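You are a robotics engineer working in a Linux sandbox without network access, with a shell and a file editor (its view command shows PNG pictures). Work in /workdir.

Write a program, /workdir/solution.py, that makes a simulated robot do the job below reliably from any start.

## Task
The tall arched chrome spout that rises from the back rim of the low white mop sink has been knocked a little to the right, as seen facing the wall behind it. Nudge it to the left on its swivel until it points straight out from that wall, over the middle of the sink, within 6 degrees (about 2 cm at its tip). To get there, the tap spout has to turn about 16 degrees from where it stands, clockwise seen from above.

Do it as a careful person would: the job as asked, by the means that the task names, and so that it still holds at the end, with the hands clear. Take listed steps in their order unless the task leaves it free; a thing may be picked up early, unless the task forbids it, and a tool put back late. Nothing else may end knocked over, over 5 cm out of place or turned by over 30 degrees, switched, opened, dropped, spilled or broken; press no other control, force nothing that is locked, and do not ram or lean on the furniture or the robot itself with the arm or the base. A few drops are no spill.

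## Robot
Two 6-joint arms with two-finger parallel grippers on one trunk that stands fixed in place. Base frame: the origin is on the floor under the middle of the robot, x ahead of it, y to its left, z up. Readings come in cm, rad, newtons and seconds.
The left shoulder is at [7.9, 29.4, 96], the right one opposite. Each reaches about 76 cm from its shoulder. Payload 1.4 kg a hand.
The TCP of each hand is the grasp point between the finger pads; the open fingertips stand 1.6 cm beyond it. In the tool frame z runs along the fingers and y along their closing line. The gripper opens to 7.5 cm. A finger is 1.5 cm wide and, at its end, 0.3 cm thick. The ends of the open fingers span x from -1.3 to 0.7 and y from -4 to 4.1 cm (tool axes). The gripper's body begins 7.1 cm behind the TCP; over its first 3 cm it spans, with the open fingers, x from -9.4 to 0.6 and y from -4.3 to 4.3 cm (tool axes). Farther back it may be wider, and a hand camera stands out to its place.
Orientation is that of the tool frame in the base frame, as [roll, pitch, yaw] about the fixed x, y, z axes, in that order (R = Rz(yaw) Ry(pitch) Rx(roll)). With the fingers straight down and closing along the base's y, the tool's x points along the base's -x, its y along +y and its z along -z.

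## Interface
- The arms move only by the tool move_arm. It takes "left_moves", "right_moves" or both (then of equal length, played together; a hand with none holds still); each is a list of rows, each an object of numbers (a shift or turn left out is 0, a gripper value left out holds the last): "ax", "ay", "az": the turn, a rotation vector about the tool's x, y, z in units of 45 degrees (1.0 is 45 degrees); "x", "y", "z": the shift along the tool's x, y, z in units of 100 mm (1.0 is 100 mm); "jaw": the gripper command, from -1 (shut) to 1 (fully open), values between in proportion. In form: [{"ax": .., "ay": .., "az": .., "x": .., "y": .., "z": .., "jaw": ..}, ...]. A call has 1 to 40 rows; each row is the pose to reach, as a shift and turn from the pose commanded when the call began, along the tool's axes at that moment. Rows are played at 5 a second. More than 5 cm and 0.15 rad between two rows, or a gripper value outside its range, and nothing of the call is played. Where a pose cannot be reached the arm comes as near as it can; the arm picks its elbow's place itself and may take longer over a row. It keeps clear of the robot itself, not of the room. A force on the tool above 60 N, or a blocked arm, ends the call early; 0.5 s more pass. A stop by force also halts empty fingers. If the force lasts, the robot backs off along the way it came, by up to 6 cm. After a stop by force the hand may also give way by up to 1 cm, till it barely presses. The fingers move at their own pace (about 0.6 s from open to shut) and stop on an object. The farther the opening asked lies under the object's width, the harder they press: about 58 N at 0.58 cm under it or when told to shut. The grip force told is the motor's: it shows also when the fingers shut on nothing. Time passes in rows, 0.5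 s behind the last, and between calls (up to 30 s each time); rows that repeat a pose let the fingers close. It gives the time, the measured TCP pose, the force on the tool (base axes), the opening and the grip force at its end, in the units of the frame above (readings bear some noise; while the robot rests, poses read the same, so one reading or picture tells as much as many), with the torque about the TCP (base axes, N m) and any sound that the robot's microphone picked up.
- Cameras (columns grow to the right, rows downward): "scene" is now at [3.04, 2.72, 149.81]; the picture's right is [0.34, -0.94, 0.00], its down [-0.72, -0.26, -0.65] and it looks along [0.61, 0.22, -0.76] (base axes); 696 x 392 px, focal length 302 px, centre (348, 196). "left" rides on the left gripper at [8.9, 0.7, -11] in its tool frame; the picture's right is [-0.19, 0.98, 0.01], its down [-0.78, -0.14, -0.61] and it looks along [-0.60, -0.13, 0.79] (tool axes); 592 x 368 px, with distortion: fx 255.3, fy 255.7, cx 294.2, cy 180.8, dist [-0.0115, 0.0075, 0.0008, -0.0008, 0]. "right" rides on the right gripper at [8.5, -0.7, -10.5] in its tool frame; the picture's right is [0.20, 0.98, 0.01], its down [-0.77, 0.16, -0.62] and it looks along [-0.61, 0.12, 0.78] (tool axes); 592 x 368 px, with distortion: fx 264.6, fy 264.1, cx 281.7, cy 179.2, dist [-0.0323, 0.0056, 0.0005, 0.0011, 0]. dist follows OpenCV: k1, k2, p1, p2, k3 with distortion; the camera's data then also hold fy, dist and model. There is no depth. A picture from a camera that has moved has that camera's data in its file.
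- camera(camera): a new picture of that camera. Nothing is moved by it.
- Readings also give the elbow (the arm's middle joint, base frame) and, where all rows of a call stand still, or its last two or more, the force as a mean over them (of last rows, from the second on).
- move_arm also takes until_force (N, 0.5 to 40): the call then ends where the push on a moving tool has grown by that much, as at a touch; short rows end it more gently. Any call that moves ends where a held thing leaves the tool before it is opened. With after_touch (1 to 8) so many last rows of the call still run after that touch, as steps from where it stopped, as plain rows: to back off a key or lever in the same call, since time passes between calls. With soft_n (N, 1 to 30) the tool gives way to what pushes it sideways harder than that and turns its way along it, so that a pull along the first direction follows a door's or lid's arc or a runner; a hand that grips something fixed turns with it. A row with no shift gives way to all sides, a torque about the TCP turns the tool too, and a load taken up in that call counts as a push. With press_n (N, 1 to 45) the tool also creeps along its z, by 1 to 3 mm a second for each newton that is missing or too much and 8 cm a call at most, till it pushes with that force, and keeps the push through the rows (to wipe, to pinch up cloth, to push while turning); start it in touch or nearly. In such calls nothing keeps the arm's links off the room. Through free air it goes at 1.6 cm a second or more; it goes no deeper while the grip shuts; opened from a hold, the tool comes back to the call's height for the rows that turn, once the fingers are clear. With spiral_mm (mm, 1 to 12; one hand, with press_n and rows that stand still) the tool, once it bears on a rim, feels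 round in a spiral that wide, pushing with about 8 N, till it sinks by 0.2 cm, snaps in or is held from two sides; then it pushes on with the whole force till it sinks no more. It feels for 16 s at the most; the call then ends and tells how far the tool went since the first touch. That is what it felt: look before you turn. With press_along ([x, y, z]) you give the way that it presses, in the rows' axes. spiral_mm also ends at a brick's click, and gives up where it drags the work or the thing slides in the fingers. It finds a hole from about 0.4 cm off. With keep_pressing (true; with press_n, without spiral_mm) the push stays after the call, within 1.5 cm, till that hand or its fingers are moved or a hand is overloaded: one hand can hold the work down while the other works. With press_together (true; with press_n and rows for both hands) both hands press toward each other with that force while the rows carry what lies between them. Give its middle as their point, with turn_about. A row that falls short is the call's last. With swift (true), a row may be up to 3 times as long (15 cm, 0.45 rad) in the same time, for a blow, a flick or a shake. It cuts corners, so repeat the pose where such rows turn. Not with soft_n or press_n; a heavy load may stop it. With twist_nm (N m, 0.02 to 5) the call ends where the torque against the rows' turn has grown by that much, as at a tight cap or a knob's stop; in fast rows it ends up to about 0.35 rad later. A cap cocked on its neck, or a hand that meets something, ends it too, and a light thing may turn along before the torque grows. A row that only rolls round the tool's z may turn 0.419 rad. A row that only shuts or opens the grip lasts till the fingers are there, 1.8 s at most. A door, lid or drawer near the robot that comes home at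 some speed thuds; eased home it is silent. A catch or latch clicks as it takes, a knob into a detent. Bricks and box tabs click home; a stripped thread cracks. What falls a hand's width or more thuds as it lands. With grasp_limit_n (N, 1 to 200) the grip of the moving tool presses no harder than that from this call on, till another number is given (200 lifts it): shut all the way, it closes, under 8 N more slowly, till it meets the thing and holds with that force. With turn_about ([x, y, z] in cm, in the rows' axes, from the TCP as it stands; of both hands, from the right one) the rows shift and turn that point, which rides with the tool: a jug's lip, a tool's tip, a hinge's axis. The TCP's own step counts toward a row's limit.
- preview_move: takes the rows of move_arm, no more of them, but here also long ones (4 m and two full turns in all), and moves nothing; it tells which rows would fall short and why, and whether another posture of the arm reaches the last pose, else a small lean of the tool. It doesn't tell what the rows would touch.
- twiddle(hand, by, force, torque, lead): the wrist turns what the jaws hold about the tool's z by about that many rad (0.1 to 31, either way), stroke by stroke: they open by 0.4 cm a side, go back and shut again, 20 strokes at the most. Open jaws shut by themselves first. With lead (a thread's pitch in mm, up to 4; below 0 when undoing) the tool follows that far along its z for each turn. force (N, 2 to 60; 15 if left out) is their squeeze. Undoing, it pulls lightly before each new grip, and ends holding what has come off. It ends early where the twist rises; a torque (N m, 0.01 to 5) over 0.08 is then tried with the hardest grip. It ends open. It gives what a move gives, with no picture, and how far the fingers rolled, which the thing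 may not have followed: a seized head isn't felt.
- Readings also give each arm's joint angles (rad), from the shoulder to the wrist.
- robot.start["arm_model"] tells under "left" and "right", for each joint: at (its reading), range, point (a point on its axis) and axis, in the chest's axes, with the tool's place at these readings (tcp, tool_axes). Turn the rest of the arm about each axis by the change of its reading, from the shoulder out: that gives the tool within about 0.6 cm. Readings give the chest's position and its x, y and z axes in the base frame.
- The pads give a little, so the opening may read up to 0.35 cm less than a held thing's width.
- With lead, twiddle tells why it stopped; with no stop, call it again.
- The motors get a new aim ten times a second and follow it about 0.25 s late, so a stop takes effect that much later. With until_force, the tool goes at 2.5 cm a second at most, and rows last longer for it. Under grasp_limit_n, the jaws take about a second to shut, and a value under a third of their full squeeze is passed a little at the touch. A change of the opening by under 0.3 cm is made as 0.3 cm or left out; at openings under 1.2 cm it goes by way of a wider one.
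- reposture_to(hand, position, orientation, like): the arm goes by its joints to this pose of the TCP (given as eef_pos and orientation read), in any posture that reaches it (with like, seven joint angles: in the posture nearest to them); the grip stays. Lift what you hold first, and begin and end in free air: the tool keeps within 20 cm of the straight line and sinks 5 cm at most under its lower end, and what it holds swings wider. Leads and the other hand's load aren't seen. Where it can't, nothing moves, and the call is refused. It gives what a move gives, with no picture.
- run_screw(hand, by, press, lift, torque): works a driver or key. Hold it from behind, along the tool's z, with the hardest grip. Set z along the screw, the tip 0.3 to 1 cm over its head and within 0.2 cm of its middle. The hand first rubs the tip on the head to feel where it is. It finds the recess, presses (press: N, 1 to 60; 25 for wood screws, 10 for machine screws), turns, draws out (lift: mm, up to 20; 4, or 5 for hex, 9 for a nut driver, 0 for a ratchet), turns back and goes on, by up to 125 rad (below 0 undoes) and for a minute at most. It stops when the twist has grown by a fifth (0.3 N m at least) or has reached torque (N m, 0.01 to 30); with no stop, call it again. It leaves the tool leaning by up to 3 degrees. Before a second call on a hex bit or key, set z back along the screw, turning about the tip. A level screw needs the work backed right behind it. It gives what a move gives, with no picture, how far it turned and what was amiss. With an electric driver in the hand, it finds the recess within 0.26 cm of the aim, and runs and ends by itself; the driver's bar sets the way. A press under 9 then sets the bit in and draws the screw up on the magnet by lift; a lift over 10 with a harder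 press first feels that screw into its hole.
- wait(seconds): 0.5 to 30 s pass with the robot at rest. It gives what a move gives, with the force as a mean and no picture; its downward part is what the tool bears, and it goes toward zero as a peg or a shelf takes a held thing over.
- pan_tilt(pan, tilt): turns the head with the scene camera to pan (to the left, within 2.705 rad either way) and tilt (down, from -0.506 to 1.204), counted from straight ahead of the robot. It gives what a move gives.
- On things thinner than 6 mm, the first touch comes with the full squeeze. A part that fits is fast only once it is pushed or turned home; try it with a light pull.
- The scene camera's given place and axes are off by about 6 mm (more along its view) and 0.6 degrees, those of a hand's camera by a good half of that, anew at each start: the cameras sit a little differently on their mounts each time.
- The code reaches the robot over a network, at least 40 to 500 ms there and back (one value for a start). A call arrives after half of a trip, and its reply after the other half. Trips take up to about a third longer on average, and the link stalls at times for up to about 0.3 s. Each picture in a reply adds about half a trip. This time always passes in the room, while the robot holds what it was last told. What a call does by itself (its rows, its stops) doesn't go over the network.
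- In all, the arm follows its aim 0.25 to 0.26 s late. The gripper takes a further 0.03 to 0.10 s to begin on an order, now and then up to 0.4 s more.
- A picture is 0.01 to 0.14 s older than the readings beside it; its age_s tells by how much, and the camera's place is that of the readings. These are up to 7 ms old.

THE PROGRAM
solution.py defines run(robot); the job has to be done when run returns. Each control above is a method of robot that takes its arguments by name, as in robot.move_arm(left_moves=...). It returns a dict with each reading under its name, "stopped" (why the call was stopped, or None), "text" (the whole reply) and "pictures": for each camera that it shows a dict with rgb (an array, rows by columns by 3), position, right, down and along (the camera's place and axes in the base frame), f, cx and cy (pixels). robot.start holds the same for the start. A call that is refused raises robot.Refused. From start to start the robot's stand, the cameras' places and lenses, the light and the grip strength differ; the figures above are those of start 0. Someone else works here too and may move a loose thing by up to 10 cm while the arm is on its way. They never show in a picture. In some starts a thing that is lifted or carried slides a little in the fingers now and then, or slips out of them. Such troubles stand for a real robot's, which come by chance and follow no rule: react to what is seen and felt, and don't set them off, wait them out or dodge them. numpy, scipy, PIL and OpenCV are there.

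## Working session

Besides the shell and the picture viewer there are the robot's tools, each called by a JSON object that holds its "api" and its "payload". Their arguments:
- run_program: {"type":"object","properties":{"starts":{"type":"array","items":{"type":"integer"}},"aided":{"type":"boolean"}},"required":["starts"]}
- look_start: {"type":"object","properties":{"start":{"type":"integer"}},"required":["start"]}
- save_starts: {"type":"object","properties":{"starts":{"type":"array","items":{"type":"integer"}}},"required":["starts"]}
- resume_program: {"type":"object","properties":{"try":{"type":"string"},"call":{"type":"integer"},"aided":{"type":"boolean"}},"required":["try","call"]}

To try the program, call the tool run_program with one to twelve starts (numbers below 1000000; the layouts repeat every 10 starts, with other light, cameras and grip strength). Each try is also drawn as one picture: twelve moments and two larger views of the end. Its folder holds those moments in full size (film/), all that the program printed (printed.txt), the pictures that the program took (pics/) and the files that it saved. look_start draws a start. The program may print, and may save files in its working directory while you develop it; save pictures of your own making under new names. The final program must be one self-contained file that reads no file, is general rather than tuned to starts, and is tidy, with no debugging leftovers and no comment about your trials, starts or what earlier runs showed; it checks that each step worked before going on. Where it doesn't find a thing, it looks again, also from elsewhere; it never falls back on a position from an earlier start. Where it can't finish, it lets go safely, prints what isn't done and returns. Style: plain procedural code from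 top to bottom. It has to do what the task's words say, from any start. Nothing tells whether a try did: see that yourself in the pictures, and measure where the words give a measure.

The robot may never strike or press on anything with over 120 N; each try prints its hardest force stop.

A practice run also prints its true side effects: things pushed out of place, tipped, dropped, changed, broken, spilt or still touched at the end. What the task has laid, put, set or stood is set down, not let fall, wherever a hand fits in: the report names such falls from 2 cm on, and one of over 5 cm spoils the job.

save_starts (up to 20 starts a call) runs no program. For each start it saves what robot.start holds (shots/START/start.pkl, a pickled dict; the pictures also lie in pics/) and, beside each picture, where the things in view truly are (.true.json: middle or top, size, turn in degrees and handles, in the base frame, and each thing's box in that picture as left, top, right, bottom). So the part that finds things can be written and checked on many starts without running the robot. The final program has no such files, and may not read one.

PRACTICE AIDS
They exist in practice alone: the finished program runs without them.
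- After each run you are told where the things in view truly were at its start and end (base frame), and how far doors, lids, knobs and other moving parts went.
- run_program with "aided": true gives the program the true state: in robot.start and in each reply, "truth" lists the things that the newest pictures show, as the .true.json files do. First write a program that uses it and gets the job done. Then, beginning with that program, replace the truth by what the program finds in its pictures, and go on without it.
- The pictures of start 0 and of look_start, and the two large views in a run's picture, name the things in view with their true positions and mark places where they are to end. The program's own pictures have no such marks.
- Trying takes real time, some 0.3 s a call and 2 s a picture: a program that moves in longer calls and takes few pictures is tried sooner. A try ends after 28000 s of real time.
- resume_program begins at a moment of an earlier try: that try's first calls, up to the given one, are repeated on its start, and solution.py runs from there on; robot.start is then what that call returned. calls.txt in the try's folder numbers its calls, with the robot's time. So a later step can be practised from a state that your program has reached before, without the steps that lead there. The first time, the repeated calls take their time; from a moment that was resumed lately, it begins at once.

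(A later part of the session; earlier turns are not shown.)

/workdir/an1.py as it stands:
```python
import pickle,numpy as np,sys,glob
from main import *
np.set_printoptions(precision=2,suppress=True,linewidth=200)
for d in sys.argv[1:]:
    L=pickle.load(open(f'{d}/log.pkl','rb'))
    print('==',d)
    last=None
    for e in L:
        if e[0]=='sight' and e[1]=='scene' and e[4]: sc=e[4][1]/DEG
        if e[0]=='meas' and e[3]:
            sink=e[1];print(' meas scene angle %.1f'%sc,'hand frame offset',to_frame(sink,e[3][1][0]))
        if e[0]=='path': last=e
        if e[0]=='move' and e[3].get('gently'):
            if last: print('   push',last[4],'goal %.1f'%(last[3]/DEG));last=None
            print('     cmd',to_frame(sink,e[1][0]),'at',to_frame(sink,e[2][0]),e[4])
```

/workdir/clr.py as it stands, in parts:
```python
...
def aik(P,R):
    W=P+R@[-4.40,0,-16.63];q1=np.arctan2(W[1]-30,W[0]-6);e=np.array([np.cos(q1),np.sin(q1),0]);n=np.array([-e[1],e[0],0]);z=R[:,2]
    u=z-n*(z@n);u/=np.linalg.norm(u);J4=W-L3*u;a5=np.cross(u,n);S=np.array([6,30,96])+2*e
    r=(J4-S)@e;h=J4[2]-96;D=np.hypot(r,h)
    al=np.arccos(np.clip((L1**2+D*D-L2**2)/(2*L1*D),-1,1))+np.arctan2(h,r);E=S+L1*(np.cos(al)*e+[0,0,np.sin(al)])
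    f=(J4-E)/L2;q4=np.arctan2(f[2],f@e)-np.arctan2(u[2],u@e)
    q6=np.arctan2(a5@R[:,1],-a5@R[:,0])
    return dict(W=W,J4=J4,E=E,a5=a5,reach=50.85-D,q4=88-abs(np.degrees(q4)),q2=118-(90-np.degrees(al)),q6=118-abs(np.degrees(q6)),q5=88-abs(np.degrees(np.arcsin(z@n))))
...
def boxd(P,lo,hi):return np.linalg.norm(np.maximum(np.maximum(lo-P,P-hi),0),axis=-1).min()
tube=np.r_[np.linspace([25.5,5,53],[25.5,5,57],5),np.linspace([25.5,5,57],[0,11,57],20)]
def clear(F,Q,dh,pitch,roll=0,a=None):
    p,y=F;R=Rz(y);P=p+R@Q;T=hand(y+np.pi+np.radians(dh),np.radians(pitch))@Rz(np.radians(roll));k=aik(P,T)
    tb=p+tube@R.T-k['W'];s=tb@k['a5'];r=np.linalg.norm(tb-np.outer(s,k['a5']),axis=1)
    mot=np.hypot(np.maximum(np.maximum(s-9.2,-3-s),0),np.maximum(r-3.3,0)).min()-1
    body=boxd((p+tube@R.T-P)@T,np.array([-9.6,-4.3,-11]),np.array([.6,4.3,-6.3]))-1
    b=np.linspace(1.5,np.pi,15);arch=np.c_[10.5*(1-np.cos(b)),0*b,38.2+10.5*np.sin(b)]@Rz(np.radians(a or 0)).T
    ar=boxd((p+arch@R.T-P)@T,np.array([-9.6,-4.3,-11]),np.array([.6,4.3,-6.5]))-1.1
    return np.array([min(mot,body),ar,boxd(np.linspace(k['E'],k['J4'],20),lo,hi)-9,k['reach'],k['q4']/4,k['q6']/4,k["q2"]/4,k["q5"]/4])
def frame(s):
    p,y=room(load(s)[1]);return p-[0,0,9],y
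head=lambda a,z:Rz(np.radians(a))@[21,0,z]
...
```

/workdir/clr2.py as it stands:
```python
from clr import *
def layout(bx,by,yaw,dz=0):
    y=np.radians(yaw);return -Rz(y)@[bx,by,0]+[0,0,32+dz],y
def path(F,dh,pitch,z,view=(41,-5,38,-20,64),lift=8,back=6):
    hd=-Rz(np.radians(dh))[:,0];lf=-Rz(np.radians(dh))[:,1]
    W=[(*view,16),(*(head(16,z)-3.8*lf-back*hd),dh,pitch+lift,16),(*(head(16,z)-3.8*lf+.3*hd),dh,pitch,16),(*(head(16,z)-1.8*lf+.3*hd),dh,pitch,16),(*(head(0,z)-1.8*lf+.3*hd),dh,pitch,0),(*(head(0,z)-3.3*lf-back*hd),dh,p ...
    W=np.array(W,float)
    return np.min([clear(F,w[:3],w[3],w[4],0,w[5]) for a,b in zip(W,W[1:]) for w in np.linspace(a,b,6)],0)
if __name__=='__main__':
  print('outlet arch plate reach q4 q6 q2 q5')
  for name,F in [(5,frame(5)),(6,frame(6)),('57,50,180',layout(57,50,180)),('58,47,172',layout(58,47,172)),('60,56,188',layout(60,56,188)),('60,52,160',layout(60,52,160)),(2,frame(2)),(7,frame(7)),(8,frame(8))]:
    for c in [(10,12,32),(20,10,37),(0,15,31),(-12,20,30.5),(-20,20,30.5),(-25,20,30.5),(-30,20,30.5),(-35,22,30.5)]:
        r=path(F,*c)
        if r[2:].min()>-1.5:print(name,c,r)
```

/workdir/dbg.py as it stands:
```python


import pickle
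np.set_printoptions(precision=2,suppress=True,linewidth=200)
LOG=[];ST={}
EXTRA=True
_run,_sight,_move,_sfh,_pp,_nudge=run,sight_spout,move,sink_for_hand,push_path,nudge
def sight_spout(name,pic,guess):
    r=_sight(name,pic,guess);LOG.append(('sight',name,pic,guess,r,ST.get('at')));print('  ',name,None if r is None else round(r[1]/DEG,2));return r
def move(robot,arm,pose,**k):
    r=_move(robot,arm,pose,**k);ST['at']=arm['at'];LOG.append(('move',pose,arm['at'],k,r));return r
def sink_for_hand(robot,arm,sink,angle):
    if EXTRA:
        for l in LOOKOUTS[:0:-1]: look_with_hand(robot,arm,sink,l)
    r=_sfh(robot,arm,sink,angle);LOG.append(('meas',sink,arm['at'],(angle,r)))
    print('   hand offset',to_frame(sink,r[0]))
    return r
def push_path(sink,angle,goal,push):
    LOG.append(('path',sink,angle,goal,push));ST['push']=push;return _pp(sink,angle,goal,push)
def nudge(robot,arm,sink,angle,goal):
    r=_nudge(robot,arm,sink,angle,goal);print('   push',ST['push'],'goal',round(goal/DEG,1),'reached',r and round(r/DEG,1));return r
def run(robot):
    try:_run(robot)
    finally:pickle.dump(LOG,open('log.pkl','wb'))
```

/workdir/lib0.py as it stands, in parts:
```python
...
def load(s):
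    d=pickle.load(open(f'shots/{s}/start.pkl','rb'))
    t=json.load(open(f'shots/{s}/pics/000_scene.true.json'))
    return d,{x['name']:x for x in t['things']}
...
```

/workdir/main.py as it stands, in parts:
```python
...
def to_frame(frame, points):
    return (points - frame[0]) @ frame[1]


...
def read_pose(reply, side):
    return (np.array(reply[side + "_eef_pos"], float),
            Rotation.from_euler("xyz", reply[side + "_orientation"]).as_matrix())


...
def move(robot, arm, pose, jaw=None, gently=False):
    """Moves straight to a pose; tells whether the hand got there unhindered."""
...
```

```bash
cd /workdir && python an1.py runs/007_start{25,35,36,26,22,27}; cat runs/007_start25/calls.txt; ls runs/007_start25/film
```

```text
== runs/007_start25
 meas scene angle 15.5 hand frame offset [-1.49 -1.69 -0.15]
   push (-25, 20, 31, 0.7) goal 0.0
     cmd [19.82  7.77 30.85] at [19.69  7.85 31.17] True
     cmd [18.85  5.68 30.85] at [19.07  6.08 30.39] True
     cmd [18.94  3.39 30.85] at [19.57  4.76 30.23] True
     cmd [18.85  0.56 30.85] at [20.08  2.66 30.26] True
     cmd [18.5  -1.76 30.85] at [20.24  0.75 30.23] True
     cmd [17.99 -2.24 30.85] at [20.25  0.73 30.2 ] True
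     cmd [17.46 -2.7  30.85] at [20.3   0.42 30.18] True
     cmd [16.9  -2.92 30.85] at [20.29  0.34 30.18] True
     cmd [16.35 -3.07 30.85] at [20.24  0.41 30.19] True
     cmd [15.83 -3.27 30.85] at [20.22  0.56 30.18] True
== runs/007_start35
 meas scene angle 14.9 hand frame offset [ 1.95  1.47 -1.02]
   push (-25, 20, 31, 0.7) goal 0.0
     cmd [23.26 10.92 29.98] at [23.15 10.82 30.12] True
     cmd [22.29  8.84 29.98] at [22.58  9.08 29.53] True
     cmd [22.33  6.67 29.98] at [23.04  7.75 29.43] True
     cmd [22.21  3.97 29.98] at [23.48  5.76 29.36] True
     cmd [21.9   1.7  29.98] at [23.64  3.8  29.28] True
     cmd [21.41  1.31 29.98] at [23.66  3.45 29.2 ] True
     cmd [20.91  1.2  29.98] at [23.65  3.49 29.18] True
     cmd [20.42  1.05 29.98] at [23.64  3.61 29.16] True
     cmd [19.93  0.82 29.98] at [23.61  3.45 29.13] True
     cmd [19.47  0.7  29.98] at [23.61  3.54 29.13] True
== runs/007_start36
 meas scene angle 15.6 hand frame offset [-0.9   0.87 -0.33]
   push (-25, 20, 31, 0.7) goal 0.0
     cmd [20.37 10.48 30.67] at [20.33 10.27 30.95] True
     cmd [19.4   8.4  30.67] at [19.55  8.73 30.4 ] True
     cmd [19.55  6.16 30.67] at [19.99  7.02 30.19] True
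     cmd [19.57  3.7  30.67] at [20.4   5.25 30.24] True
     cmd [19.44  1.32 30.67] at [20.63  2.93 30.31] True
     cmd [19.08  1.14 30.67] at [20.63  2.94 30.3 ] True
     cmd [18.73  0.96 30.67] at [20.63  2.97 30.3 ] True
     cmd [18.37  0.75 30.67] at [20.63  2.94 30.32] True
     cmd [18.02  0.57 30.67] at [20.64  2.81 30.32] True
     cmd [17.65  0.49 30.67] at [20.58  2.8  30.16] True
== runs/007_start26
 meas scene angle 15.4 hand frame offset [0.5  0.46 0.47]
   push (-25, 20, 31, 0.7) goal 0.0
     cmd [21.81  9.95 31.47] at [21.82  9.9  31.73] True
     cmd [20.84  7.87 31.47] at [21.01  8.21 31.23] True
     cmd [20.96  5.61 31.47] at [21.6   6.6  30.92] True
     cmd [20.84  3.06 31.47] at [21.9   4.44 30.89] True
     cmd [20.63  1.03 31.47] at [21.95  2.37 30.73] True
     cmd [20.34  0.97 31.47] at [21.93  2.32 30.69] True
== runs/007_start22
 meas scene angle 15.4 hand frame offset [-1.56  2.54  0.53]
   push (10, 12, 32, 0.7) goal 0.0
     cmd [17.28 11.99 32.53] at [17.06 11.73 33.15] True
     cmd [17.68  9.72 32.53] at [17.35  9.89 33.16] True
     cmd [18.22  7.61 32.53] at [17.95  8.08 33.1 ] True
     cmd [18.5   5.36 32.53] at [18.29  5.73 33.01] True
     cmd [18.67  3.72 32.53] at [18.3   4.14 33.02] True
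   push (10, 12, 32, 0.7) goal -2.8
     cmd [18.02  7.46 32.53] at [17.9   7.24 33.14] True
     cmd [18.42  5.2  32.53] at [18.21  5.26 33.09] True
     cmd [18.6   3.02 32.53] at [18.13  3.21 33.2 ] True
== runs/007_start27
 meas scene angle 15.6 hand frame offset [ 0.73  0.69 -0.21]
   push (10, 12, 32, 0.7) goal 0.0
     cmd [19.58 10.13 31.79] at [19.53  9.96 32.35] True
     cmd [19.98  7.86 31.79] at [19.73  8.02 32.35] True
     cmd [20.46  5.75 31.79] at [20.2   6.51 32.28] True
     cmd [20.77  3.27 31.79] at [20.51  3.89 32.19] True
     cmd [21.01  1.62 31.79] at [20.67  2.25 32.16] True
1 3.9 s preview_move
2 5.6 s move_arm
3 7.3 s pan_tilt
4 7.7 s camera
5 8.8 s preview_move
6 11.5 s move_arm
7 12.8 s pan_tilt
8 13.3 s camera
9 15.6 s pan_tilt
10 16.1 s camera
11 17.1 s preview_move
12 18.8 s move_arm
13 19.2 s camera
14 20.4 s preview_move
15 22.2 s move_arm
16 22.6 s camera
17 23.8 s preview_move
18 25.5 s move_arm
19 26.0 s camera
20 27.2 s preview_move
21 28.9 s move_arm
22 29.4 s camera
23 30.7 s preview_move
24 31.1 s preview_move
25 34.1 s move_arm
26 38.1 s move_arm
27 40.2 s move_arm
28 42.3 s move_arm
29 44.6 s move_arm
30 46.8 s move_arm
31 48.3 s move_arm
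32 49.8 s move_arm
33 51.3 s move_arm
34 52.9 s move_arm
35 54.4 s move_arm
36 56.4 s move_arm
37 58.1 s move_arm
38 58.5 s preview_move
39 61.2 s move_arm
40 62.8 s pan_tilt
41 63.2 s camera
42 65.3 s pan_tilt
43 65.8 s camera
00_0s.png
01_6s.png
02_13s.png
03_13s.png
04_16s.png
05_27s.png
06_34s.png
07_47s.png
08_53s.png
09_58s.png
10_66s.png
11_66s.png
```

View /workdir/runs/007_start25/film.png

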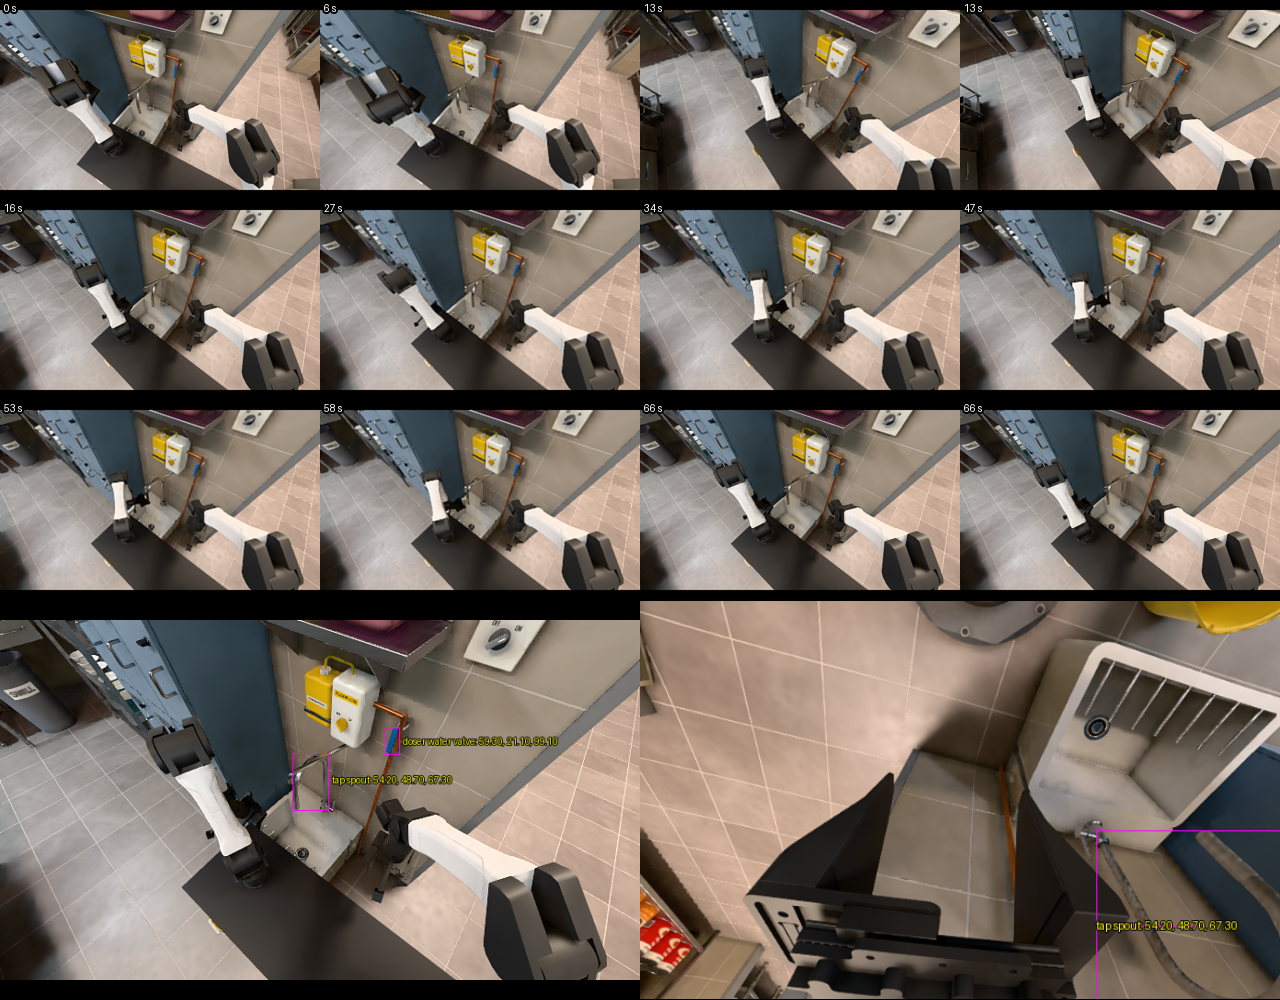

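```bash
cd /workdir && cat > an2.py <<'EOF'
import pickle,sys
from clr import *
import main as M
np.set_printoptions(precision=2,suppress=True,linewidth=200)
def gaps(F,P,T):
    p,R=F;k=aik(P,T)
    tb=p+tube@R.T-k['W'];s=tb@k['a5'];r=np.linalg.norm(tb-np.outer(s,k['a5']),axis=1)
    mot=np.hypot(np.maximum(np.maximum(s-9.2,-3-s),0),np.maximum(r-3.3,0)).min()-1
    body=boxd((p+tube@R.T-P)@T,np.array([-9.6,-4.3,-11]),np.array([.6,4.3,-6.3]))-1
    return np.array([mot,body,boxd(np.linspace(k['E'],k['J4'],20),lo,hi)-9])
for d in sys.argv[1:]:
    L=pickle.load(open(f'{d}/log.pkl','rb'));print(d);F=None;rep=None
    for e in L:
        if e[0]=='meas':F=e[3][1]
        if e[0]=='reply':rep=e[1]
        if e[0]=='move' and F is not None:
            P,T=e[2];z=F[1].T@T[:,2]
            lag=(e[1][0]-P)@e[1][1]
            print('  at',M.to_frame(F,P),'head %.1f pitch %.1f'%(np.degrees(np.arctan2(-z[1],-z[0])),-np.degrees(np.arcsin(z[2]))),'lag(tool)',lag,'gaps',gaps(F,P,T),'' if rep is None else 'F(sink) %s'%(np.array(rep['left_ft_force'])@F[1]))
EOF
python an2.py runs/007_start{25,35,27}
```

```text
runs/007_start25
  at [27.4   6.04 31.14] head -24.2 pitch 28.3 lag(tool) [ 0.   -0.52  0.3 ] gaps [10.26  9.24  2.32] 
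  at [21.18  9.54 31.31] head -25.1 pitch 19.7 lag(tool) [ 0.35  0.02 -0.04] gaps [4.38 8.02 4.52] 
  at [20.56  7.76 30.53] head -25.0 pitch 20.5 lag(tool) [-0.45  0.45 -0.13] gaps [5.66 8.71 5.44] 
  at [21.06  6.45 30.37] head -26.9 pitch 20.0 lag(tool) [-0.58  1.5  -0.23] gaps [8.07 9.08 5.83] 
  at [21.57  4.35 30.4 ] head -27.9 pitch 19.2 lag(tool) [-0.64  2.42  0.01] gaps [11.29  9.44  6.49] 
  at [21.73  2.43 30.37] head -28.3 pitch 18.6 lag(tool) [-0.76  3.01  0.27] gaps [13.65  9.78  7.18] 
  at [21.74  2.41 30.34] head -28.6 pitch 18.5 lag(tool) [-0.89  3.65  0.52] gaps [13.87  9.79  7.32] 
  at [21.78  2.11 30.32] head -28.8 pitch 18.4 lag(tool) [-1.06  4.03  0.94] gaps [14.34  9.88  7.52] 
  at [21.78  2.03 30.32] head -29.0 pitch 18.1 lag(tool) [-1.21  4.38  1.36] gaps [14.57  9.92  7.62] 
  at [21.73  2.09 30.33] head -29.4 pitch 17.7 lag(tool) [-1.33  4.79  1.7 ] gaps [14.74  9.96  7.71] 
  at [21.71  2.24 30.32] head -29.9 pitch 17.2 lag(tool) [-1.44  5.33  1.98] gaps [14.92 10.02  7.79] 
  at [22.35  5.04 30.6 ] head -25.5 pitch 19.7 lag(tool) [-0.44  0.5   0.05] gaps [9.8  9.49 5.18] 
  at [28.18  2.41 30.68] head -25.5 pitch 27.5 lag(tool) [-0.23  0.58 -0.24] gaps [14.91 10.8   4.81] 
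  at [43.12 -1.22 40.04] head -10.3 pitch 61.5 lag(tool) [ 0.29  0.03 -0.27] gaps [18.39 12.31  3.02] 
runs/007_start35
  at [27.27  6.25 31.19] head -24.2 pitch 28.4 lag(tool) [ 0.15 -0.38  0.13] gaps [9.85 9.08 2.37] 
  at [21.2   9.35 31.14] head -25.1 pitch 20.0 lag(tool) [ 0.15 -0.14 -0.01] gaps [4.55 8.17 4.67] 
  at [20.63  7.61 30.55] head -25.1 pitch 20.6 lag(tool) [-0.48  0.34 -0.  ] gaps [5.82 8.7  5.53] 
  at [21.09  6.28 30.45] head -26.6 pitch 20.1 lag(tool) [-0.58  1.28 -0.01] gaps [8.06 9.03 5.84] 
  at [21.53  4.29 30.38] head -27.8 pitch 19.2 lag(tool) [-0.72  2.16  0.16] gaps [11.27  9.46  6.57] 
  at [21.69  2.32 30.3 ] head -27.7 pitch 19.1 lag(tool) [-0.89  2.64  0.41] gaps [13.5   9.79  7.19] 
  at [21.71  1.97 30.22] head -27.8 pitch 19.4 lag(tool) [-1.12  2.89  0.8 ] gaps [13.88  9.87  7.4 ] 
  at [21.71  2.01 30.2 ] head -27.8 pitch 19.4 lag(tool) [-1.27  3.23  1.15] gaps [13.89  9.85  7.4 ] 
  at [21.69  2.13 30.18] head -28.1 pitch 19.4 lag(tool) [-1.4   3.67  1.45] gaps [13.95  9.81  7.5 ] 
  at [21.66  1.98 30.15] head -28.4 pitch 18.8 lag(tool) [-1.56  3.94  1.79] gaps [14.34  9.96  7.62] 
  at [21.66  2.07 30.15] head -28.8 pitch 18.5 lag(tool) [-1.67  4.32  2.1 ] gaps [14.49  9.99  7.69] 
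  at [22.21  4.77 30.55] head -25.9 pitch 19.8 lag(tool) [-0.45  0.38 -0.09] gaps [10.17  9.52  5.54] 
  at [28.23  2.12 30.73] head -25.7 pitch 27.8 lag(tool) [-0.21  0.51 -0.17] gaps [15.04 10.8   5.06] 
  at [40.02 -4.04 40.72] head -11.6 pitch 61.8 lag(tool) [-0.04  0.42 -0.31] gaps [16.56  9.83  6.71] 
runs/007_start27
  at [25.46 10.53 32.32] head 9.7 pitch 20.1 lag(tool) [ 0.3  -0.07  0.11] gaps [ 9.31  9.18 11.47] 
  at [18.79  9.27 32.56] head 10.2 pitch 11.3 lag(tool) [ 0.57 -0.15  0.03] gaps [6.57 8.36 9.64] 
  at [18.99  7.33 32.56] head 10.0 pitch 11.6 lag(tool) [ 0.6  0.2 -0.1] gaps [ 5.62  8.22 10.15] 
  at [19.47  5.82 32.49] head 9.2 pitch 11.8 lag(tool) [ 0.51  0.79 -0.02] gaps [ 5.41  8.29 10.6 ] 
  at [19.78  3.2  32.4 ] head 9.3 pitch 11.9 lag(tool) [ 0.42  0.66 -0.06] gaps [ 5.31  8.32 11.02] 
  at [19.94  1.56 32.37] head 9.1 pitch 12.0 lag(tool) [ 0.41  0.68 -0.14] gaps [ 5.52  8.31 11.24] 
  at [19.9   3.76 31.4 ] head 9.8 pitch 13.0 lag(tool) [-0.64 -0.13  0.14] gaps [ 5.81  9.16 10.74] 
  at [26.56  5.43 31.07] head 9.9 pitch 21.0 lag(tool) [-1.01  0.35  0.08] gaps [ 8.78 10.27 12.74] 
  at [41.56 -3.08 39.44] head -12.2 pitch 62.5 lag(tool) [-0.53  0.65 -0.59] gaps [15.36 11.18 18.38] 
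```

```bash
cd /workdir && python - <<'EOF'
import pickle,numpy as np
L=pickle.load(open('runs/007_start25/log.pkl','rb'))
i=[k for k,e in enumerate(L) if e[0]=='meas'][0]
F=L[i][3][1]
mv=[e for e in L[i:] if e[0]=='move' and e[3].get('gently')]
poses=[(e[1][0].tolist(),e[1][1].tolist()) for e in mv]
open('solution.py','w').write(open('main.py').read()+f'''
POSES={poses}
F={F[0].tolist(),F[1].tolist()}
def run(robot):
    np.set_printoptions(precision=2,suppress=True,linewidth=200)
    P=[(np.array(a),np.array(b)) for a,b in POSES];G=(np.array(F[0]),np.array(F[1]))
    arm=dict(side='left',aim=P[0],at=read_pose(robot.start,'left'))
    class R:
        def move_arm(s,**k):
            r=robot.move_arm(**k);show(r);return r
    def show(r):
        print(to_frame(G,np.array(r['left_eef_pos'])),'F',np.array(r['left_ft_force'])@G[1],'T',np.array(r['left_ft_torque'])@G[1],np.degrees(r['left_joint angles']))
        ST['t']=r['text']
    ST={{}}
    show(robot.start)
    for p in P[1:]: move(R(),arm,p,gently=True)
    print(ST['t'])
    move(R(),arm,P[0])
''')
EOF
```

```text
(no output)
```

{"api": "resume_program", "payload": {"try": "007_start25", "call": 26}}

```text
start 25: the program ran to its end; ended at 57 s after 10 calls; force stops 0; side effects: none; picture: runs/008_start25/film.png
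truly, at the start (base frame, cm): tap spout middle [54.4, 46.6, 67.3], turned to 16.0 degrees (shut 0.0, open 60.0); sixth locker latch middle [30.4, 86.9, 76.2], turned to 90.0 degrees (shut 0.0, open 90.0); third locker latch middle [30.4, 86.9, 120.6], turned to 90.0 degrees (shut 0.0, open 90.0); doser water valve middle [59.3, 21.1, 99.1], turned to 90.0 degrees (shut 0.0, open 90.0)
truly, at the end (base frame, cm): tap spout middle [54.2, 48.0, 67.3], turned to 6.6 degrees (shut 0.0, open 60.0); tap lever middle [62.2, 42.5, 38.1], turned to -0.0 degrees (shut 0.0, open 40.0); doser tap middle [56.1, 37.8, 100.1], turned to 0.0 degrees (shut 0.0, open 90.0); doser water valve middle [59.3, 21.1, 99.1], turned to 90.0 degrees (shut 0.0, open 90.0)
truly, parts that move: tap spout turns from 0 (shut) to 60 (open) degrees: 16 at the start, 1 to 16 on the way, 6.6 at the end; sixth locker latch turns from 0 (shut) to 90 (open) degrees: 90 at the start, 90 to 90 on the way, 90 at the end; third locker latch turns from 0 (shut) to 90 (open) degrees: 90 at the start, 90 to 90 on the way, 90 at the end; doser water valve turns from 0 (shut) to 90 (open) degrees: 90 at the start, 90 to 90 on the way, 90 at the end; doser tap turns from 0 (shut) to 90 (open) degrees: 0 at the start, 0 to 0 on the way, 0 at the end; tap lever turns from 0 (shut) to 40 (open) degrees: -0 at the start, -0 to -0 on the way, -0 at the end
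[21.17  9.57 31.3 ] F [ 0.29 -1.79  2.7 ] T [ 0.05 -0.03 -0.04] [-36.38  78.21   0.   129.09 -77.69  31.91 -35.41]
[20.5   7.79 30.55] F [-0.45  1.08 -2.2 ] T [-0.03 -0.01  0.05] [-37.99  77.92   0.   124.79 -70.42  31.28 -37.18]
[21.03  6.48 30.38] F [ 0.6   1.93 -1.4 ] T [-0.13  0.11  0.01] [-41.2   76.89   0.   121.93 -60.68  27.27 -41.88]
[21.54  4.34 30.4 ] F [ 3.38  2.57 -0.1 ] T [-0.1   0.12  0.04] [-44.98  75.97   0.   117.69 -48.87  23.72 -47.73]
[21.72  2.36 30.39] F [7.09 4.46 2.7 ] T [-0.13  0.34  0.12] [-47.73  75.8    0.   113.1  -39.08  21.6  -51.51]
[21.73  2.33 30.36] F [9.6  4.19 4.  ] T [-0.21  0.45  0.12] [-47.9   75.8    0.   112.19 -37.13  21.31 -51.51]
[21.75  1.84 30.35] F [14.9   4.35  8.9 ] T [-0.14  0.59  0.11] [-48.47  75.92   0.   110.7  -34.32  21.03 -51.22]
[21.73  1.95 30.33] F [19.12  6.17 11.9 ] T [-0.3   0.84  0.29] [-48.47  76.09   0.   110.01 -32.89  20.51 -50.19]
[21.71  2.05 30.34] F [21.98  6.91 13.9 ] T [-0.4   0.97  0.34] [-48.59  76.38   0.   109.21 -31.91  19.82 -49.39]
[21.68  2.19 30.32] F [25.02  6.26 14.1 ] T [-0.42  1.15  0.43] [-48.59  76.72   0.   108.52 -31.    19.31 -48.59]
time: 54.4
left_eef_pos: [40.63, 47.14, 61.45]
left_orientation: [-2.471, 1.183, -3.005]
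left_ft_force: [-25.3, -5.0, 14.1]
left_ft_torque: [0.36, -1.17, 0.43]
left_grip_width: 0.0
left_finger_force: 44.1
left_joint angles: [-0.848, 1.339, 0.0, 1.894, -0.541, 0.337, -0.848]
left_elbow: [24.31, 50.81, 102.09]
right_eef_pos: [27.02, 3.49, 82.23]
right_orientation: [3.134, 0.0, -3.139]
right_ft_force: [0.0, -0.2, 0.3]
right_ft_torque: [-0.02, 0.0, 0.01]
right_grip_width: 7.51
right_finger_force: 0.1
right_joint angles: [0.92, 0.691, 0.0, 1.532, 0.913, 1.566, 0.918]
right_elbow: [17.41, -15.0, 116.39]
left joints allow a turn about the tool's z of: [1.222, -2.967]
chest position: [-0.05, -0.01, 95.99]
chest axes: [[1.0, 0.0, 0.0006], [0.0, 1.0, 0.0002], [-0.0006, -0.0002, 1.0]]
head pan, tilt: [0.656, 0.981]
[21.3   9.44 31.31] F [ 0.79 -1.76  1.3 ] T [-0.    0.01 -0.06] [-36.73  78.09   0.   129.2  -77.41  31.63 -35.81]
```

```bash
cd /workdir && cat main.py dbg.py > solution.py && cat > clr4.py <<'EOF'
from clr2 import *
np.set_printoptions(precision=1,suppress=True,linewidth=200)
def path2(F,dh,pitch,z,past,touch,free,a0=16,a1=-1,view=(42,-3,40,-10,62),lift=8,back=6):
    bk=Rz(np.radians(dh))[:,0];rt=Rz(np.radians(dh))[:,1]*np.sign(a0-a1)
    W=[(*view,a0),(*(head(a0,z)+free*rt+back*bk),dh,pitch+lift,a0),(*(head(a0,z)+free*rt-past*bk),dh,pitch,a0),(*(head(a0,z)+touch*rt-past*bk),dh,pitch,a0),(*(head(a1,z)+touch*rt-past*bk),dh,pitch,a1),(*(head(a1,z)+free*rt+back*bk),dh,pitch+lift,a1),(*view,a1)]
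    W=np.array(W,float)
    return np.min([clear(F,w[:3],w[3],w[4],0,w[5]) for a,b in zip(W,W[1:]) for w in np.linspace(a,b,6)],0)
if __name__=='__main__':
  print('outlet arch plate reach q4 q6 q2 q5')
  for name,F in [(s,frame(s)) for s in (5,6,2,0,7,8)]+[('57,50,180',layout(57,50,180)),('58,47,172',layout(58,47,172))]:
    for c in [(-25,20,31,.7,1.7,4),(10,12,32,.7,1.7,4)]+[(h,p,z,.3,-2.5,0) for h,p,z in[(20,10,36),(10,12,32),(0,15,31),(-8,18,31),(-15,18,31),(-22,20,31)]]:
        r=path2(F,*c)
        print(name,c,r)
EOF
python clr4.py
```

```text
outlet arch plate reach q4 q6 q2 q5
5 (-25, 20, 31, 0.7, 1.7, 4) [ 4.6  1.4  1.8 17.7  6.7  9.7 10.   5.6]
5 (10, 12, 32, 0.7, 1.7, 4) [ 5.5  3.  -4.3 21.4 -5.9  9.9  6.  11.5]
5 (20, 10, 36, 0.3, -2.5, 0) [ 4.8  4.4 -5.  23.8 -6.6  9.9  7.7 12. ]
5 (10, 12, 32, 0.3, -2.5, 0) [ 5.9  3.4 -3.7 20.2 -4.2  9.9  6.5 11. ]
5 (0, 15, 31, 0.3, -2.5, 0) [ 5.6  2.7 -1.7 18.8 -1.2  9.9  7.3  9.5]
5 (-8, 18, 31, 0.3, -2.5, 0) [ 4.8  2.2 -0.1 18.   2.   9.9  8.6  8.1]
5 (-15, 18, 31, 0.3, -2.5, 0) [ 5.3  2.2  1.6 16.7  4.3  9.9  9.2  6.5]
5 (-22, 20, 31, 0.3, -2.5, 0) [ 6.3  1.8  3.3 15.   8.5  9.9 10.3  5.7]
6 (-25, 20, 31, 0.7, 1.7, 4) [ 5.3  1.4  2.9 16.9  9.2  7.8 11.   5.1]
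6 (10, 12, 32, 0.7, 1.7, 4) [ 5.6  3.  -5.  21.9 -5.6  8.7  6.6 10.7]
6 (20, 10, 36, 0.3, -2.5, 0) [ 4.8  4.4 -5.7 24.  -6.3  8.7  8.3 11.1]
6 (10, 12, 32, 0.3, -2.5, 0) [ 5.9  3.4 -4.1 20.4 -3.6  8.7  7.1 10.1]
6 (0, 15, 31, 0.3, -2.5, 0) [ 5.6  2.7 -2.1 18.9 -0.5  8.7  8.   8.5]
6 (-8, 18, 31, 0.3, -2.5, 0) [ 4.9  2.2  0.3 17.9  3.1  8.7  9.4  7.2]
6 (-15, 18, 31, 0.3, -2.5, 0) [ 5.7  2.2  2.3 16.3  5.9  8.7 10.   5.8]
6 (-22, 20, 31, 0.3, -2.5, 0) [ 7.2  1.8  4.6 14.1 10.8  8.7 11.1  5.2]
2 (-25, 20, 31, 0.7, 1.7, 4) [ 4.1  1.4 14.2  2.9 14.6 16.9  6.7  8.3]
2 (10, 12, 32, 0.7, 1.7, 4) [ 5.5  3.  12.9  7.2  7.1 16.9  7.3 15.2]
2 (20, 10, 36, 0.3, -2.5, 0) [ 4.7  4.4 13.1  9.1  7.1 16.9  9.  15.5]
2 (10, 12, 32, 0.3, -2.5, 0) [ 5.9  3.4 13.7  6.3  7.7 16.9  7.  14.9]
2 (0, 15, 31, 0.3, -2.5, 0) [ 5.6  2.7 14.   4.6  9.9 16.9  6.5 13.6]
2 (-8, 18, 31, 0.3, -2.5, 0) [ 4.7  2.2 14.   3.3 12.3 16.9  6.4 11.7]
2 (-15, 18, 31, 0.3, -2.5, 0) [ 4.8  2.2 13.7  2.  13.7 16.9  5.6  9.9]
2 (-22, 20, 31, 0.3, -2.5, 0) [ 4.8  1.8 13.1  0.4 14.6 16.9  4.6  8.5]
0 (-25, 20, 31, 0.7, 1.7, 4) [ 4.1  1.4 13.4  1.4 13.5 16.   5.6  7.8]
0 (10, 12, 32, 0.7, 1.7, 4) [ 5.5  3.  12.1  6.1  7.5 16.1  6.8 14.6]
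0 (20, 10, 36, 0.3, -2.5, 0) [ 4.7  4.4 12.8  7.9  7.4 16.1  8.5 15. ]
0 (10, 12, 32, 0.3, -2.5, 0) [ 5.9  3.4 13.   5.   8.3 16.1  6.3 14.3]
0 (0, 15, 31, 0.3, -2.5, 0) [ 5.6  2.7 13.2  3.2 10.7 16.1  5.7 12.9]
0 (-8, 18, 31, 0.3, -2.5, 0) [ 4.7  2.2 13.3  1.8 13.2 16.1  5.3 11. ]
0 (-15, 18, 31, 0.3, -2.5, 0) [ 4.9  2.2 12.8  0.4 13.5 16.1  4.2  9.2]
0 (-22, 20, 31, 0.3, -2.5, 0) [ 5.   1.8 11.5 -1.3 13.5 16.1  1.8  7.9]
7 (-25, 20, 31, 0.7, 1.7, 4) [ 4.1  1.4 10.4 -1.6 13.4 17.5  1.4  8.6]
7 (10, 12, 32, 0.7, 1.7, 4) [ 5.5  3.   9.8  2.6  9.6 17.6  4.8 15.5]
7 (20, 10, 36, 0.3, -2.5, 0) [ 4.7  4.4 11.3  4.5  9.4 17.6  6.9 15.9]
7 (10, 12, 32, 0.3, -2.5, 0) [ 5.9  3.4 10.8  1.8 10.2 17.6  4.3 15.2]
7 (0, 15, 31, 0.3, -2.5, 0) [ 5.6  2.7 11.1  0.1 12.6 17.6  2.8 13.9]
7 (-8, 18, 31, 0.3, -2.5, 0) [ 4.7  2.2 10.4 -1.2 13.4 17.6  0.9 12. ]
7 (-15, 18, 31, 0.3, -2.5, 0) [ 4.8  2.2 10.1 -2.6 13.4 17.6  0.9 10.2]
7 (-22, 20, 31, 0.3, -2.5, 0) [ 4.7  1.8 10.  -4.2 13.4 17.6  1.2  8.8]
8 (-25, 20, 31, 0.7, 1.7, 4) [ 4.1  1.4  9.8 -6.2 10.7 18.   1.4  8.8]
8 (10, 12, 32, 0.7, 1.7, 4) [ 5.5  3.   8.7 -1.8 10.7 18.   0.3 15.7]
8 (20, 10, 36, 0.3, -2.5, 0) [ 4.7  4.4 10.5 -0.1 10.7 18.   3.5 16.1]
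8 (10, 12, 32, 0.3, -2.5, 0) [ 5.9  3.4  9.2 -2.6 10.7 18.   0.4 15.4]
8 (0, 15, 31, 0.3, -2.5, 0) [ 5.6  2.7  9.  -4.4 10.7 18.   0.5 14.2]
8 (-8, 18, 31, 0.3, -2.5, 0) [ 4.7  2.2  9.6 -5.7 10.7 18.   1.  12.2]
8 (-15, 18, 31, 0.3, -2.5, 0) [ 4.8  2.2  9.9 -7.1 10.7 18.   1.2 10.4]
8 (-22, 20, 31, 0.3, -2.5, 0) [ 4.7  1.8 10.3 -8.7 10.7 18.   1.7  9. ]
57,50,180 (-25, 20, 31, 0.7, 1.7, 4) [ 5.   1.4 -1.5 21.1  5.2  7.  10.   5.1]
57,50,180 (10, 12, 32, 0.7, 1.7, 4) [ 5.6  3.  -8.7 24.7 -9.4  7.6  3.9 10.4]
57,50,180 (20, 10, 36, 0.3, -2.5, 0) [  4.8   4.4  -9.   27.2 -10.6   7.6   5.2  10.7]
57,50,180 (10, 12, 32, 0.3, -2.5, 0) [ 5.9  3.4 -7.7 23.6 -7.3  7.6  5.2  9.7]
57,50,180 (0, 15, 31, 0.3, -2.5, 0) [ 5.6  2.7 -5.9 22.4 -3.9  7.6  6.5  8.2]
57,50,180 (-8, 18, 31, 0.3, -2.5, 0) [ 4.9  2.2 -4.2 21.8 -0.4  7.6  8.2  7.1]
57,50,180 (-15, 18, 31, 0.3, -2.5, 0) [ 5.6  2.2 -2.  20.4  2.5  7.6  9.1  5.8]
57,50,180 (-22, 20, 31, 0.3, -2.5, 0) [ 7.   1.8  0.5 18.5  7.3  7.6 10.6  5.2]
58,47,172 (-25, 20, 31, 0.7, 1.7, 4) [ 4.1  1.4 -1.  21.4  2.5 11.8  9.4  6.8]
58,47,172 (10, 12, 32, 0.7, 1.7, 4) [ 5.5  3.  -4.6 23.5 -6.9 11.8  5.9 13. ]
58,47,172 (20, 10, 36, 0.3, -2.5, 0) [ 4.7  4.4 -5.2 26.2 -7.5 11.8  7.6 13.2]
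58,47,172 (10, 12, 32, 0.3, -2.5, 0) [ 5.9  3.4 -4.2 22.8 -6.4 11.8  6.2 12.3]
58,47,172 (0, 15, 31, 0.3, -2.5, 0) [ 5.6  2.7 -3.  21.7 -3.2 11.8  7.1 11.1]
58,47,172 (-8, 18, 31, 0.3, -2.5, 0) [ 4.7  2.2 -1.8 21.2 -0.6 11.8  8.3  9.6]
58,47,172 (-15, 18, 31, 0.3, -2.5, 0) [ 4.9  2.2 -1.  20.1  1.1 11.8  8.8  7.9]
58,47,172 (-22, 20, 31, 0.3, -2.5, 0) [ 5.1  1.8 -0.  18.9  4.4 11.8 10.   6.8]
```

```bash
cd /workdir && cat > clr5.py <<'EOF'
from clr4 import *
print('outlet arch plate reach q4 q6 q2 q5')
for name,F in [(8,frame(8)),(7,frame(7))]:
    for c in [(h,p,z,.7,5.45,7.85) for h,p,z in[(15,12,32),(20,12,32),(20,20,32),(25,12,32),(30,12,32),(22,10,35),(22,10,37.5),(30,10,37.5),(30,18,36),(35,10,37.5)]]+[(22,10,37.5,.3,1.7,4),(24,9,38.5,-.6,1.7,4)]:
        print(name,c,path2(F,*c))
    print('reverse')
    for c in [(h,p,z,.3,-2.5,0) for h,p,z in[(8,12,32),(20,12,32),(24,10,37),(30,10,37)]]:
        print(name,c,path2(F,*c,a0=-4,a1=3))
for s in (5,6):
    for c in [(h,p,z,.3,-2.5,0) for h,p,z in[(8,12,32),(-15,18,31),(-25,20,31)]]:
        print(s,'rev',c,path2(frame(s),*c,a0=-4,a1=3))
        print(s,'fwd',c,path2(frame(s),*c))
EOF
python clr5.py
```

```text
outlet arch plate reach q4 q6 q2 q5
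8 (15, 12, 32, 0.7, 5.45, 7.85) [ 5.3  3.1  7.4 -1.2 10.7 18.   0.3 16.2]
8 (20, 12, 32, 0.7, 5.45, 7.85) [ 5.1  3.1  6.2 -1.5 10.7 18.   0.3 16.4]
8 (20, 20, 32, 0.7, 5.45, 7.85) [ 2.8  2.   6.6 -1.6 10.7 18.   1.2 16.6]
8 (25, 12, 32, 0.7, 5.45, 7.85) [ 5.1  3.1  5.9 -2.  10.7 18.   0.4 16.5]
8 (30, 12, 32, 0.7, 5.45, 7.85) [ 5.1  3.1  5.6 -2.7 10.7 18.   0.5 16.6]
8 (22, 10, 35, 0.7, 5.45, 7.85) [ 3.8  3.9  7.4 -0.5 10.7 18.   2.4 16.4]
8 (22, 10, 37.5, 0.7, 5.45, 7.85) [ 3.2  4.3  8.2  0.5 10.7 18.   4.7 16.4]
8 (30, 10, 37.5, 0.7, 5.45, 7.85) [ 3.3  4.3  6.8 -0.5 10.7 18.   3.1 16.5]
8 (30, 18, 36, 0.7, 5.45, 7.85) [ 1.5  3.4  6.6 -1.2 10.7 18.   2.2 16.8]
8 (35, 10, 37.5, 0.7, 5.45, 7.85) [ 3.2  4.3  6.  -1.6 10.7 18.   1.8 15. ]
8 (22, 10, 37.5, 0.3, 1.7, 4) [ 3.5  4.6  9.7  0.9 10.7 18.   5.1 16.3]
8 (24, 9, 38.5, -0.6, 1.7, 4) [ 2.8  5.7 10.   2.  10.7 18.   6.2 16.3]
reverse
8 (8, 12, 32, 0.3, -2.5, 0) [ 6.   3.6  9.1 -2.6 10.7 18.   0.3 15.2]
8 (20, 12, 32, 0.3, -2.5, 0) [ 5.1  3.5  8.5 -1.9 10.7 18.   0.3 16.1]
8 (24, 10, 37, 0.3, -2.5, 0) [ 2.9  4.7 10.6  0.2 10.7 18.   4.2 16.2]
8 (30, 10, 37, 0.3, -2.5, 0) [ 2.3  4.7 10.1 -0.2 10.7 18.   3.7 16.4]
7 (15, 12, 32, 0.7, 5.45, 7.85) [ 5.3  3.1  8.1  3.2  9.7 17.6  5.2 16. ]
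7 (20, 12, 32, 0.7, 5.45, 7.85) [ 5.1  3.1  7.5  2.9 10.4 17.6  5.  16.2]
7 (20, 20, 32, 0.7, 5.45, 7.85) [ 2.8  2.   8.2  2.9 13.4 17.6  6.  16.4]
7 (25, 12, 32, 0.7, 5.45, 7.85) [ 5.1  3.1  6.9  2.4 11.2 17.6  4.7 16.3]
7 (30, 12, 32, 0.7, 5.45, 7.85) [ 5.1  3.1  6.3  1.7 12.  17.6  4.2 16.2]
7 (22, 10, 35, 0.7, 5.45, 7.85) [ 3.8  3.9  8.1  4.  10.1 17.6  6.3 16.2]
7 (22, 10, 37.5, 0.7, 5.45, 7.85) [ 3.2  4.3  9.1  5.1 10.4 17.6  7.7 16.2]
7 (30, 10, 37.5, 0.7, 5.45, 7.85) [ 3.3  4.3  8.   4.  11.7 17.6  7.2 16.1]
7 (30, 18, 36, 0.7, 5.45, 7.85) [ 1.5  3.4  8.3  3.4 13.4 17.6  7.4 16.6]
7 (35, 10, 37.5, 0.7, 5.45, 7.85) [ 3.2  4.3  7.3  2.9 12.5 17.6  6.6 14.6]
7 (22, 10, 37.5, 0.3, 1.7, 4) [ 3.5  4.6 10.5  5.5  9.9 17.6  7.8 16. ]
7 (24, 9, 38.5, -0.6, 1.7, 4) [ 2.8  5.7 10.7  6.6  9.4 17.6  8.5 16.1]
reverse
7 (8, 12, 32, 0.3, -2.5, 0) [ 6.   3.6 11.3  1.8 11.3 17.6  4.4 14.9]
7 (20, 12, 32, 0.3, -2.5, 0) [ 5.1  3.5 10.5  2.5 10.4 17.6  4.8 15.9]
7 (24, 10, 37, 0.3, -2.5, 0) [ 2.9  4.7 11.7  4.8 10.1 17.6  7.4 16. ]
7 (30, 10, 37, 0.3, -2.5, 0) [ 2.3  4.7 11.2  4.4 10.2 17.6  7.2 16.1]
5 rev (8, 12, 32, 0.3, -2.5, 0) [ 6.   3.6 -1.9 20.4 -2.8  9.9  6.9 10.4]
5 fwd (8, 12, 32, 0.3, -2.5, 0) [ 5.9  3.4 -3.4 19.9 -3.7  9.9  6.6 10.6]
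5 rev (-15, 18, 31, 0.3, -2.5, 0) [ 8.   2.4  3.9 17.8  5.9  9.9  9.5  6.6]
5 fwd (-15, 18, 31, 0.3, -2.5, 0) [ 5.3  2.2  1.6 16.7  4.3  9.9  9.2  6.5]
5 rev (-25, 20, 31, 0.3, -2.5, 0) [ 9.1  2.   5.2 14.8 13.1  9.2 10.9  5.3]
5 fwd (-25, 20, 31, 0.3, -2.5, 0) [ 7.2  1.8  3.8 14.  10.2  9.6 10.5  5.3]
6 rev (8, 12, 32, 0.3, -2.5, 0) [ 6.1  3.6 -1.8 20.7 -2.3  8.7  7.6  9.6]
6 fwd (8, 12, 32, 0.3, -2.5, 0) [ 5.9  3.4 -3.9 20.1 -3.3  8.7  7.2  9.7]
6 rev (-15, 18, 31, 0.3, -2.5, 0) [ 8.7  2.4  4.  17.5  8.   8.7 10.4  5.9]
6 fwd (-15, 18, 31, 0.3, -2.5, 0) [ 5.7  2.2  2.3 16.3  5.9  8.7 10.   5.8]
6 rev (-25, 20, 31, 0.3, -2.5, 0) [ 9.1  2.   6.3 13.3 15.6  7.4 11.3  4.9]
6 fwd (-25, 20, 31, 0.3, -2.5, 0) [ 8.3  1.8  5.3 12.9 12.8  7.7 11.   4.9]
```

```bash
cd /workdir && cat > clr6.py <<'EOF'
from clr4 import *
for s in range(10):
    F=frame(s);p,y=F;b=-Rz(y).T@p
    SL=Rz(y).T@(np.array([6,30,96])-p);SR=Rz(y).T@(np.array([6,-30,96])-p)
    h=p+Rz(y)@head(16,31)
    def m(S,Q): d=Q-S;return 75.25-np.hypot(np.hypot(*d[:2])-2,d[2])
    print(s,'base',b,'yaw %.1f'%np.degrees(y),'head in base',h,'SL',SL,'SR',SR,'left %.1f'%path2(F,24,9,38.5,-.6,1.7,4,a1=0)[3],'ideal left %.1f right %.1f'%(m(SL,head(0,38.5)+[0,1.8,0]),m(SR,head(0,36)+[.8,2.8,0])))
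EOF
python clr6.py
```

```text
0 base [ 58.7  53.8 -32.1] yaw 134.0 head in base [61.3  5.7 63.1] SL [76.1 28.7 63.9] SR [33.  70.4 63.9] left 10.6 ideal left 10.7 right 3.2
1 base [ 65.8  50.1 -31.2] yaw 138.9 head in base [63.5  3.4 62.2] SL [81.  23.5 64.8] SR [41.5 68.8 64.8] left 7.9 ideal left 8.1 right 2.5
2 base [ 62.5  52.8 -32.5] yaw 141.3 head in base [62.4 10.3 63.5] SL [76.6 25.6 63.5] SR [39.1 72.5 63.5] left 11.5 ideal left 11.7 right 0.2
3 base [ 59.7  53.6 -32.8] yaw 129.9 head in base [62.   0.3 63.8] SL [78.9 29.7 63.2] SR [32.8 68.2 63.2] left 8.0 ideal left 8.2 right 5.4
4 base [ 63.9  47.4 -32.6] yaw 133.2 head in base [60.3 -3.4 63.6] SL [81.7 22.5 63.4] SR [37.9 63.5 63.4] left 8.1 ideal left 8.3 right 8.5
5 base [ 59.4  52.3 -31.1] yaw -183.6 head in base [42.1 43.9 62.1] SL [55.3 21.9 64.9] SR [51.5 81.8 64.9] left 26.2 ideal left 29.1 right -12.1
6 base [ 59.9  54.1 -32. ] yaw -180.0 head in base [39.7 48.3 63. ] SL [53.9 24.1 64. ] SR [53.9 84.1 64. ] left 24.4 ideal left 29.7 right -14.6
7 base [ 62.4  51.5 -31.2] yaw 131.4 head in base [62.2 -1.4 62.2] SL [80.9 27.1 64.8] SR [35.9 66.8 64.8] left 6.8 ideal left 6.9 right 5.4
8 base [ 68.1  54.  -31.4] yaw 133.6 head in base [68.  -1.4 62.4] SL [85.7 29.  64.6] SR [42.3 70.4 64.6] left 2.2 ideal left 2.3 right 0.9
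9 base [ 59.7  50.3 -32.7] yaw 134.3 head in base [59.5  2.8 63.7] SL [77.  25.1 63.3] SR [34.  67.  63.3] left 11.4 ideal left 11.6 right 6.3
```

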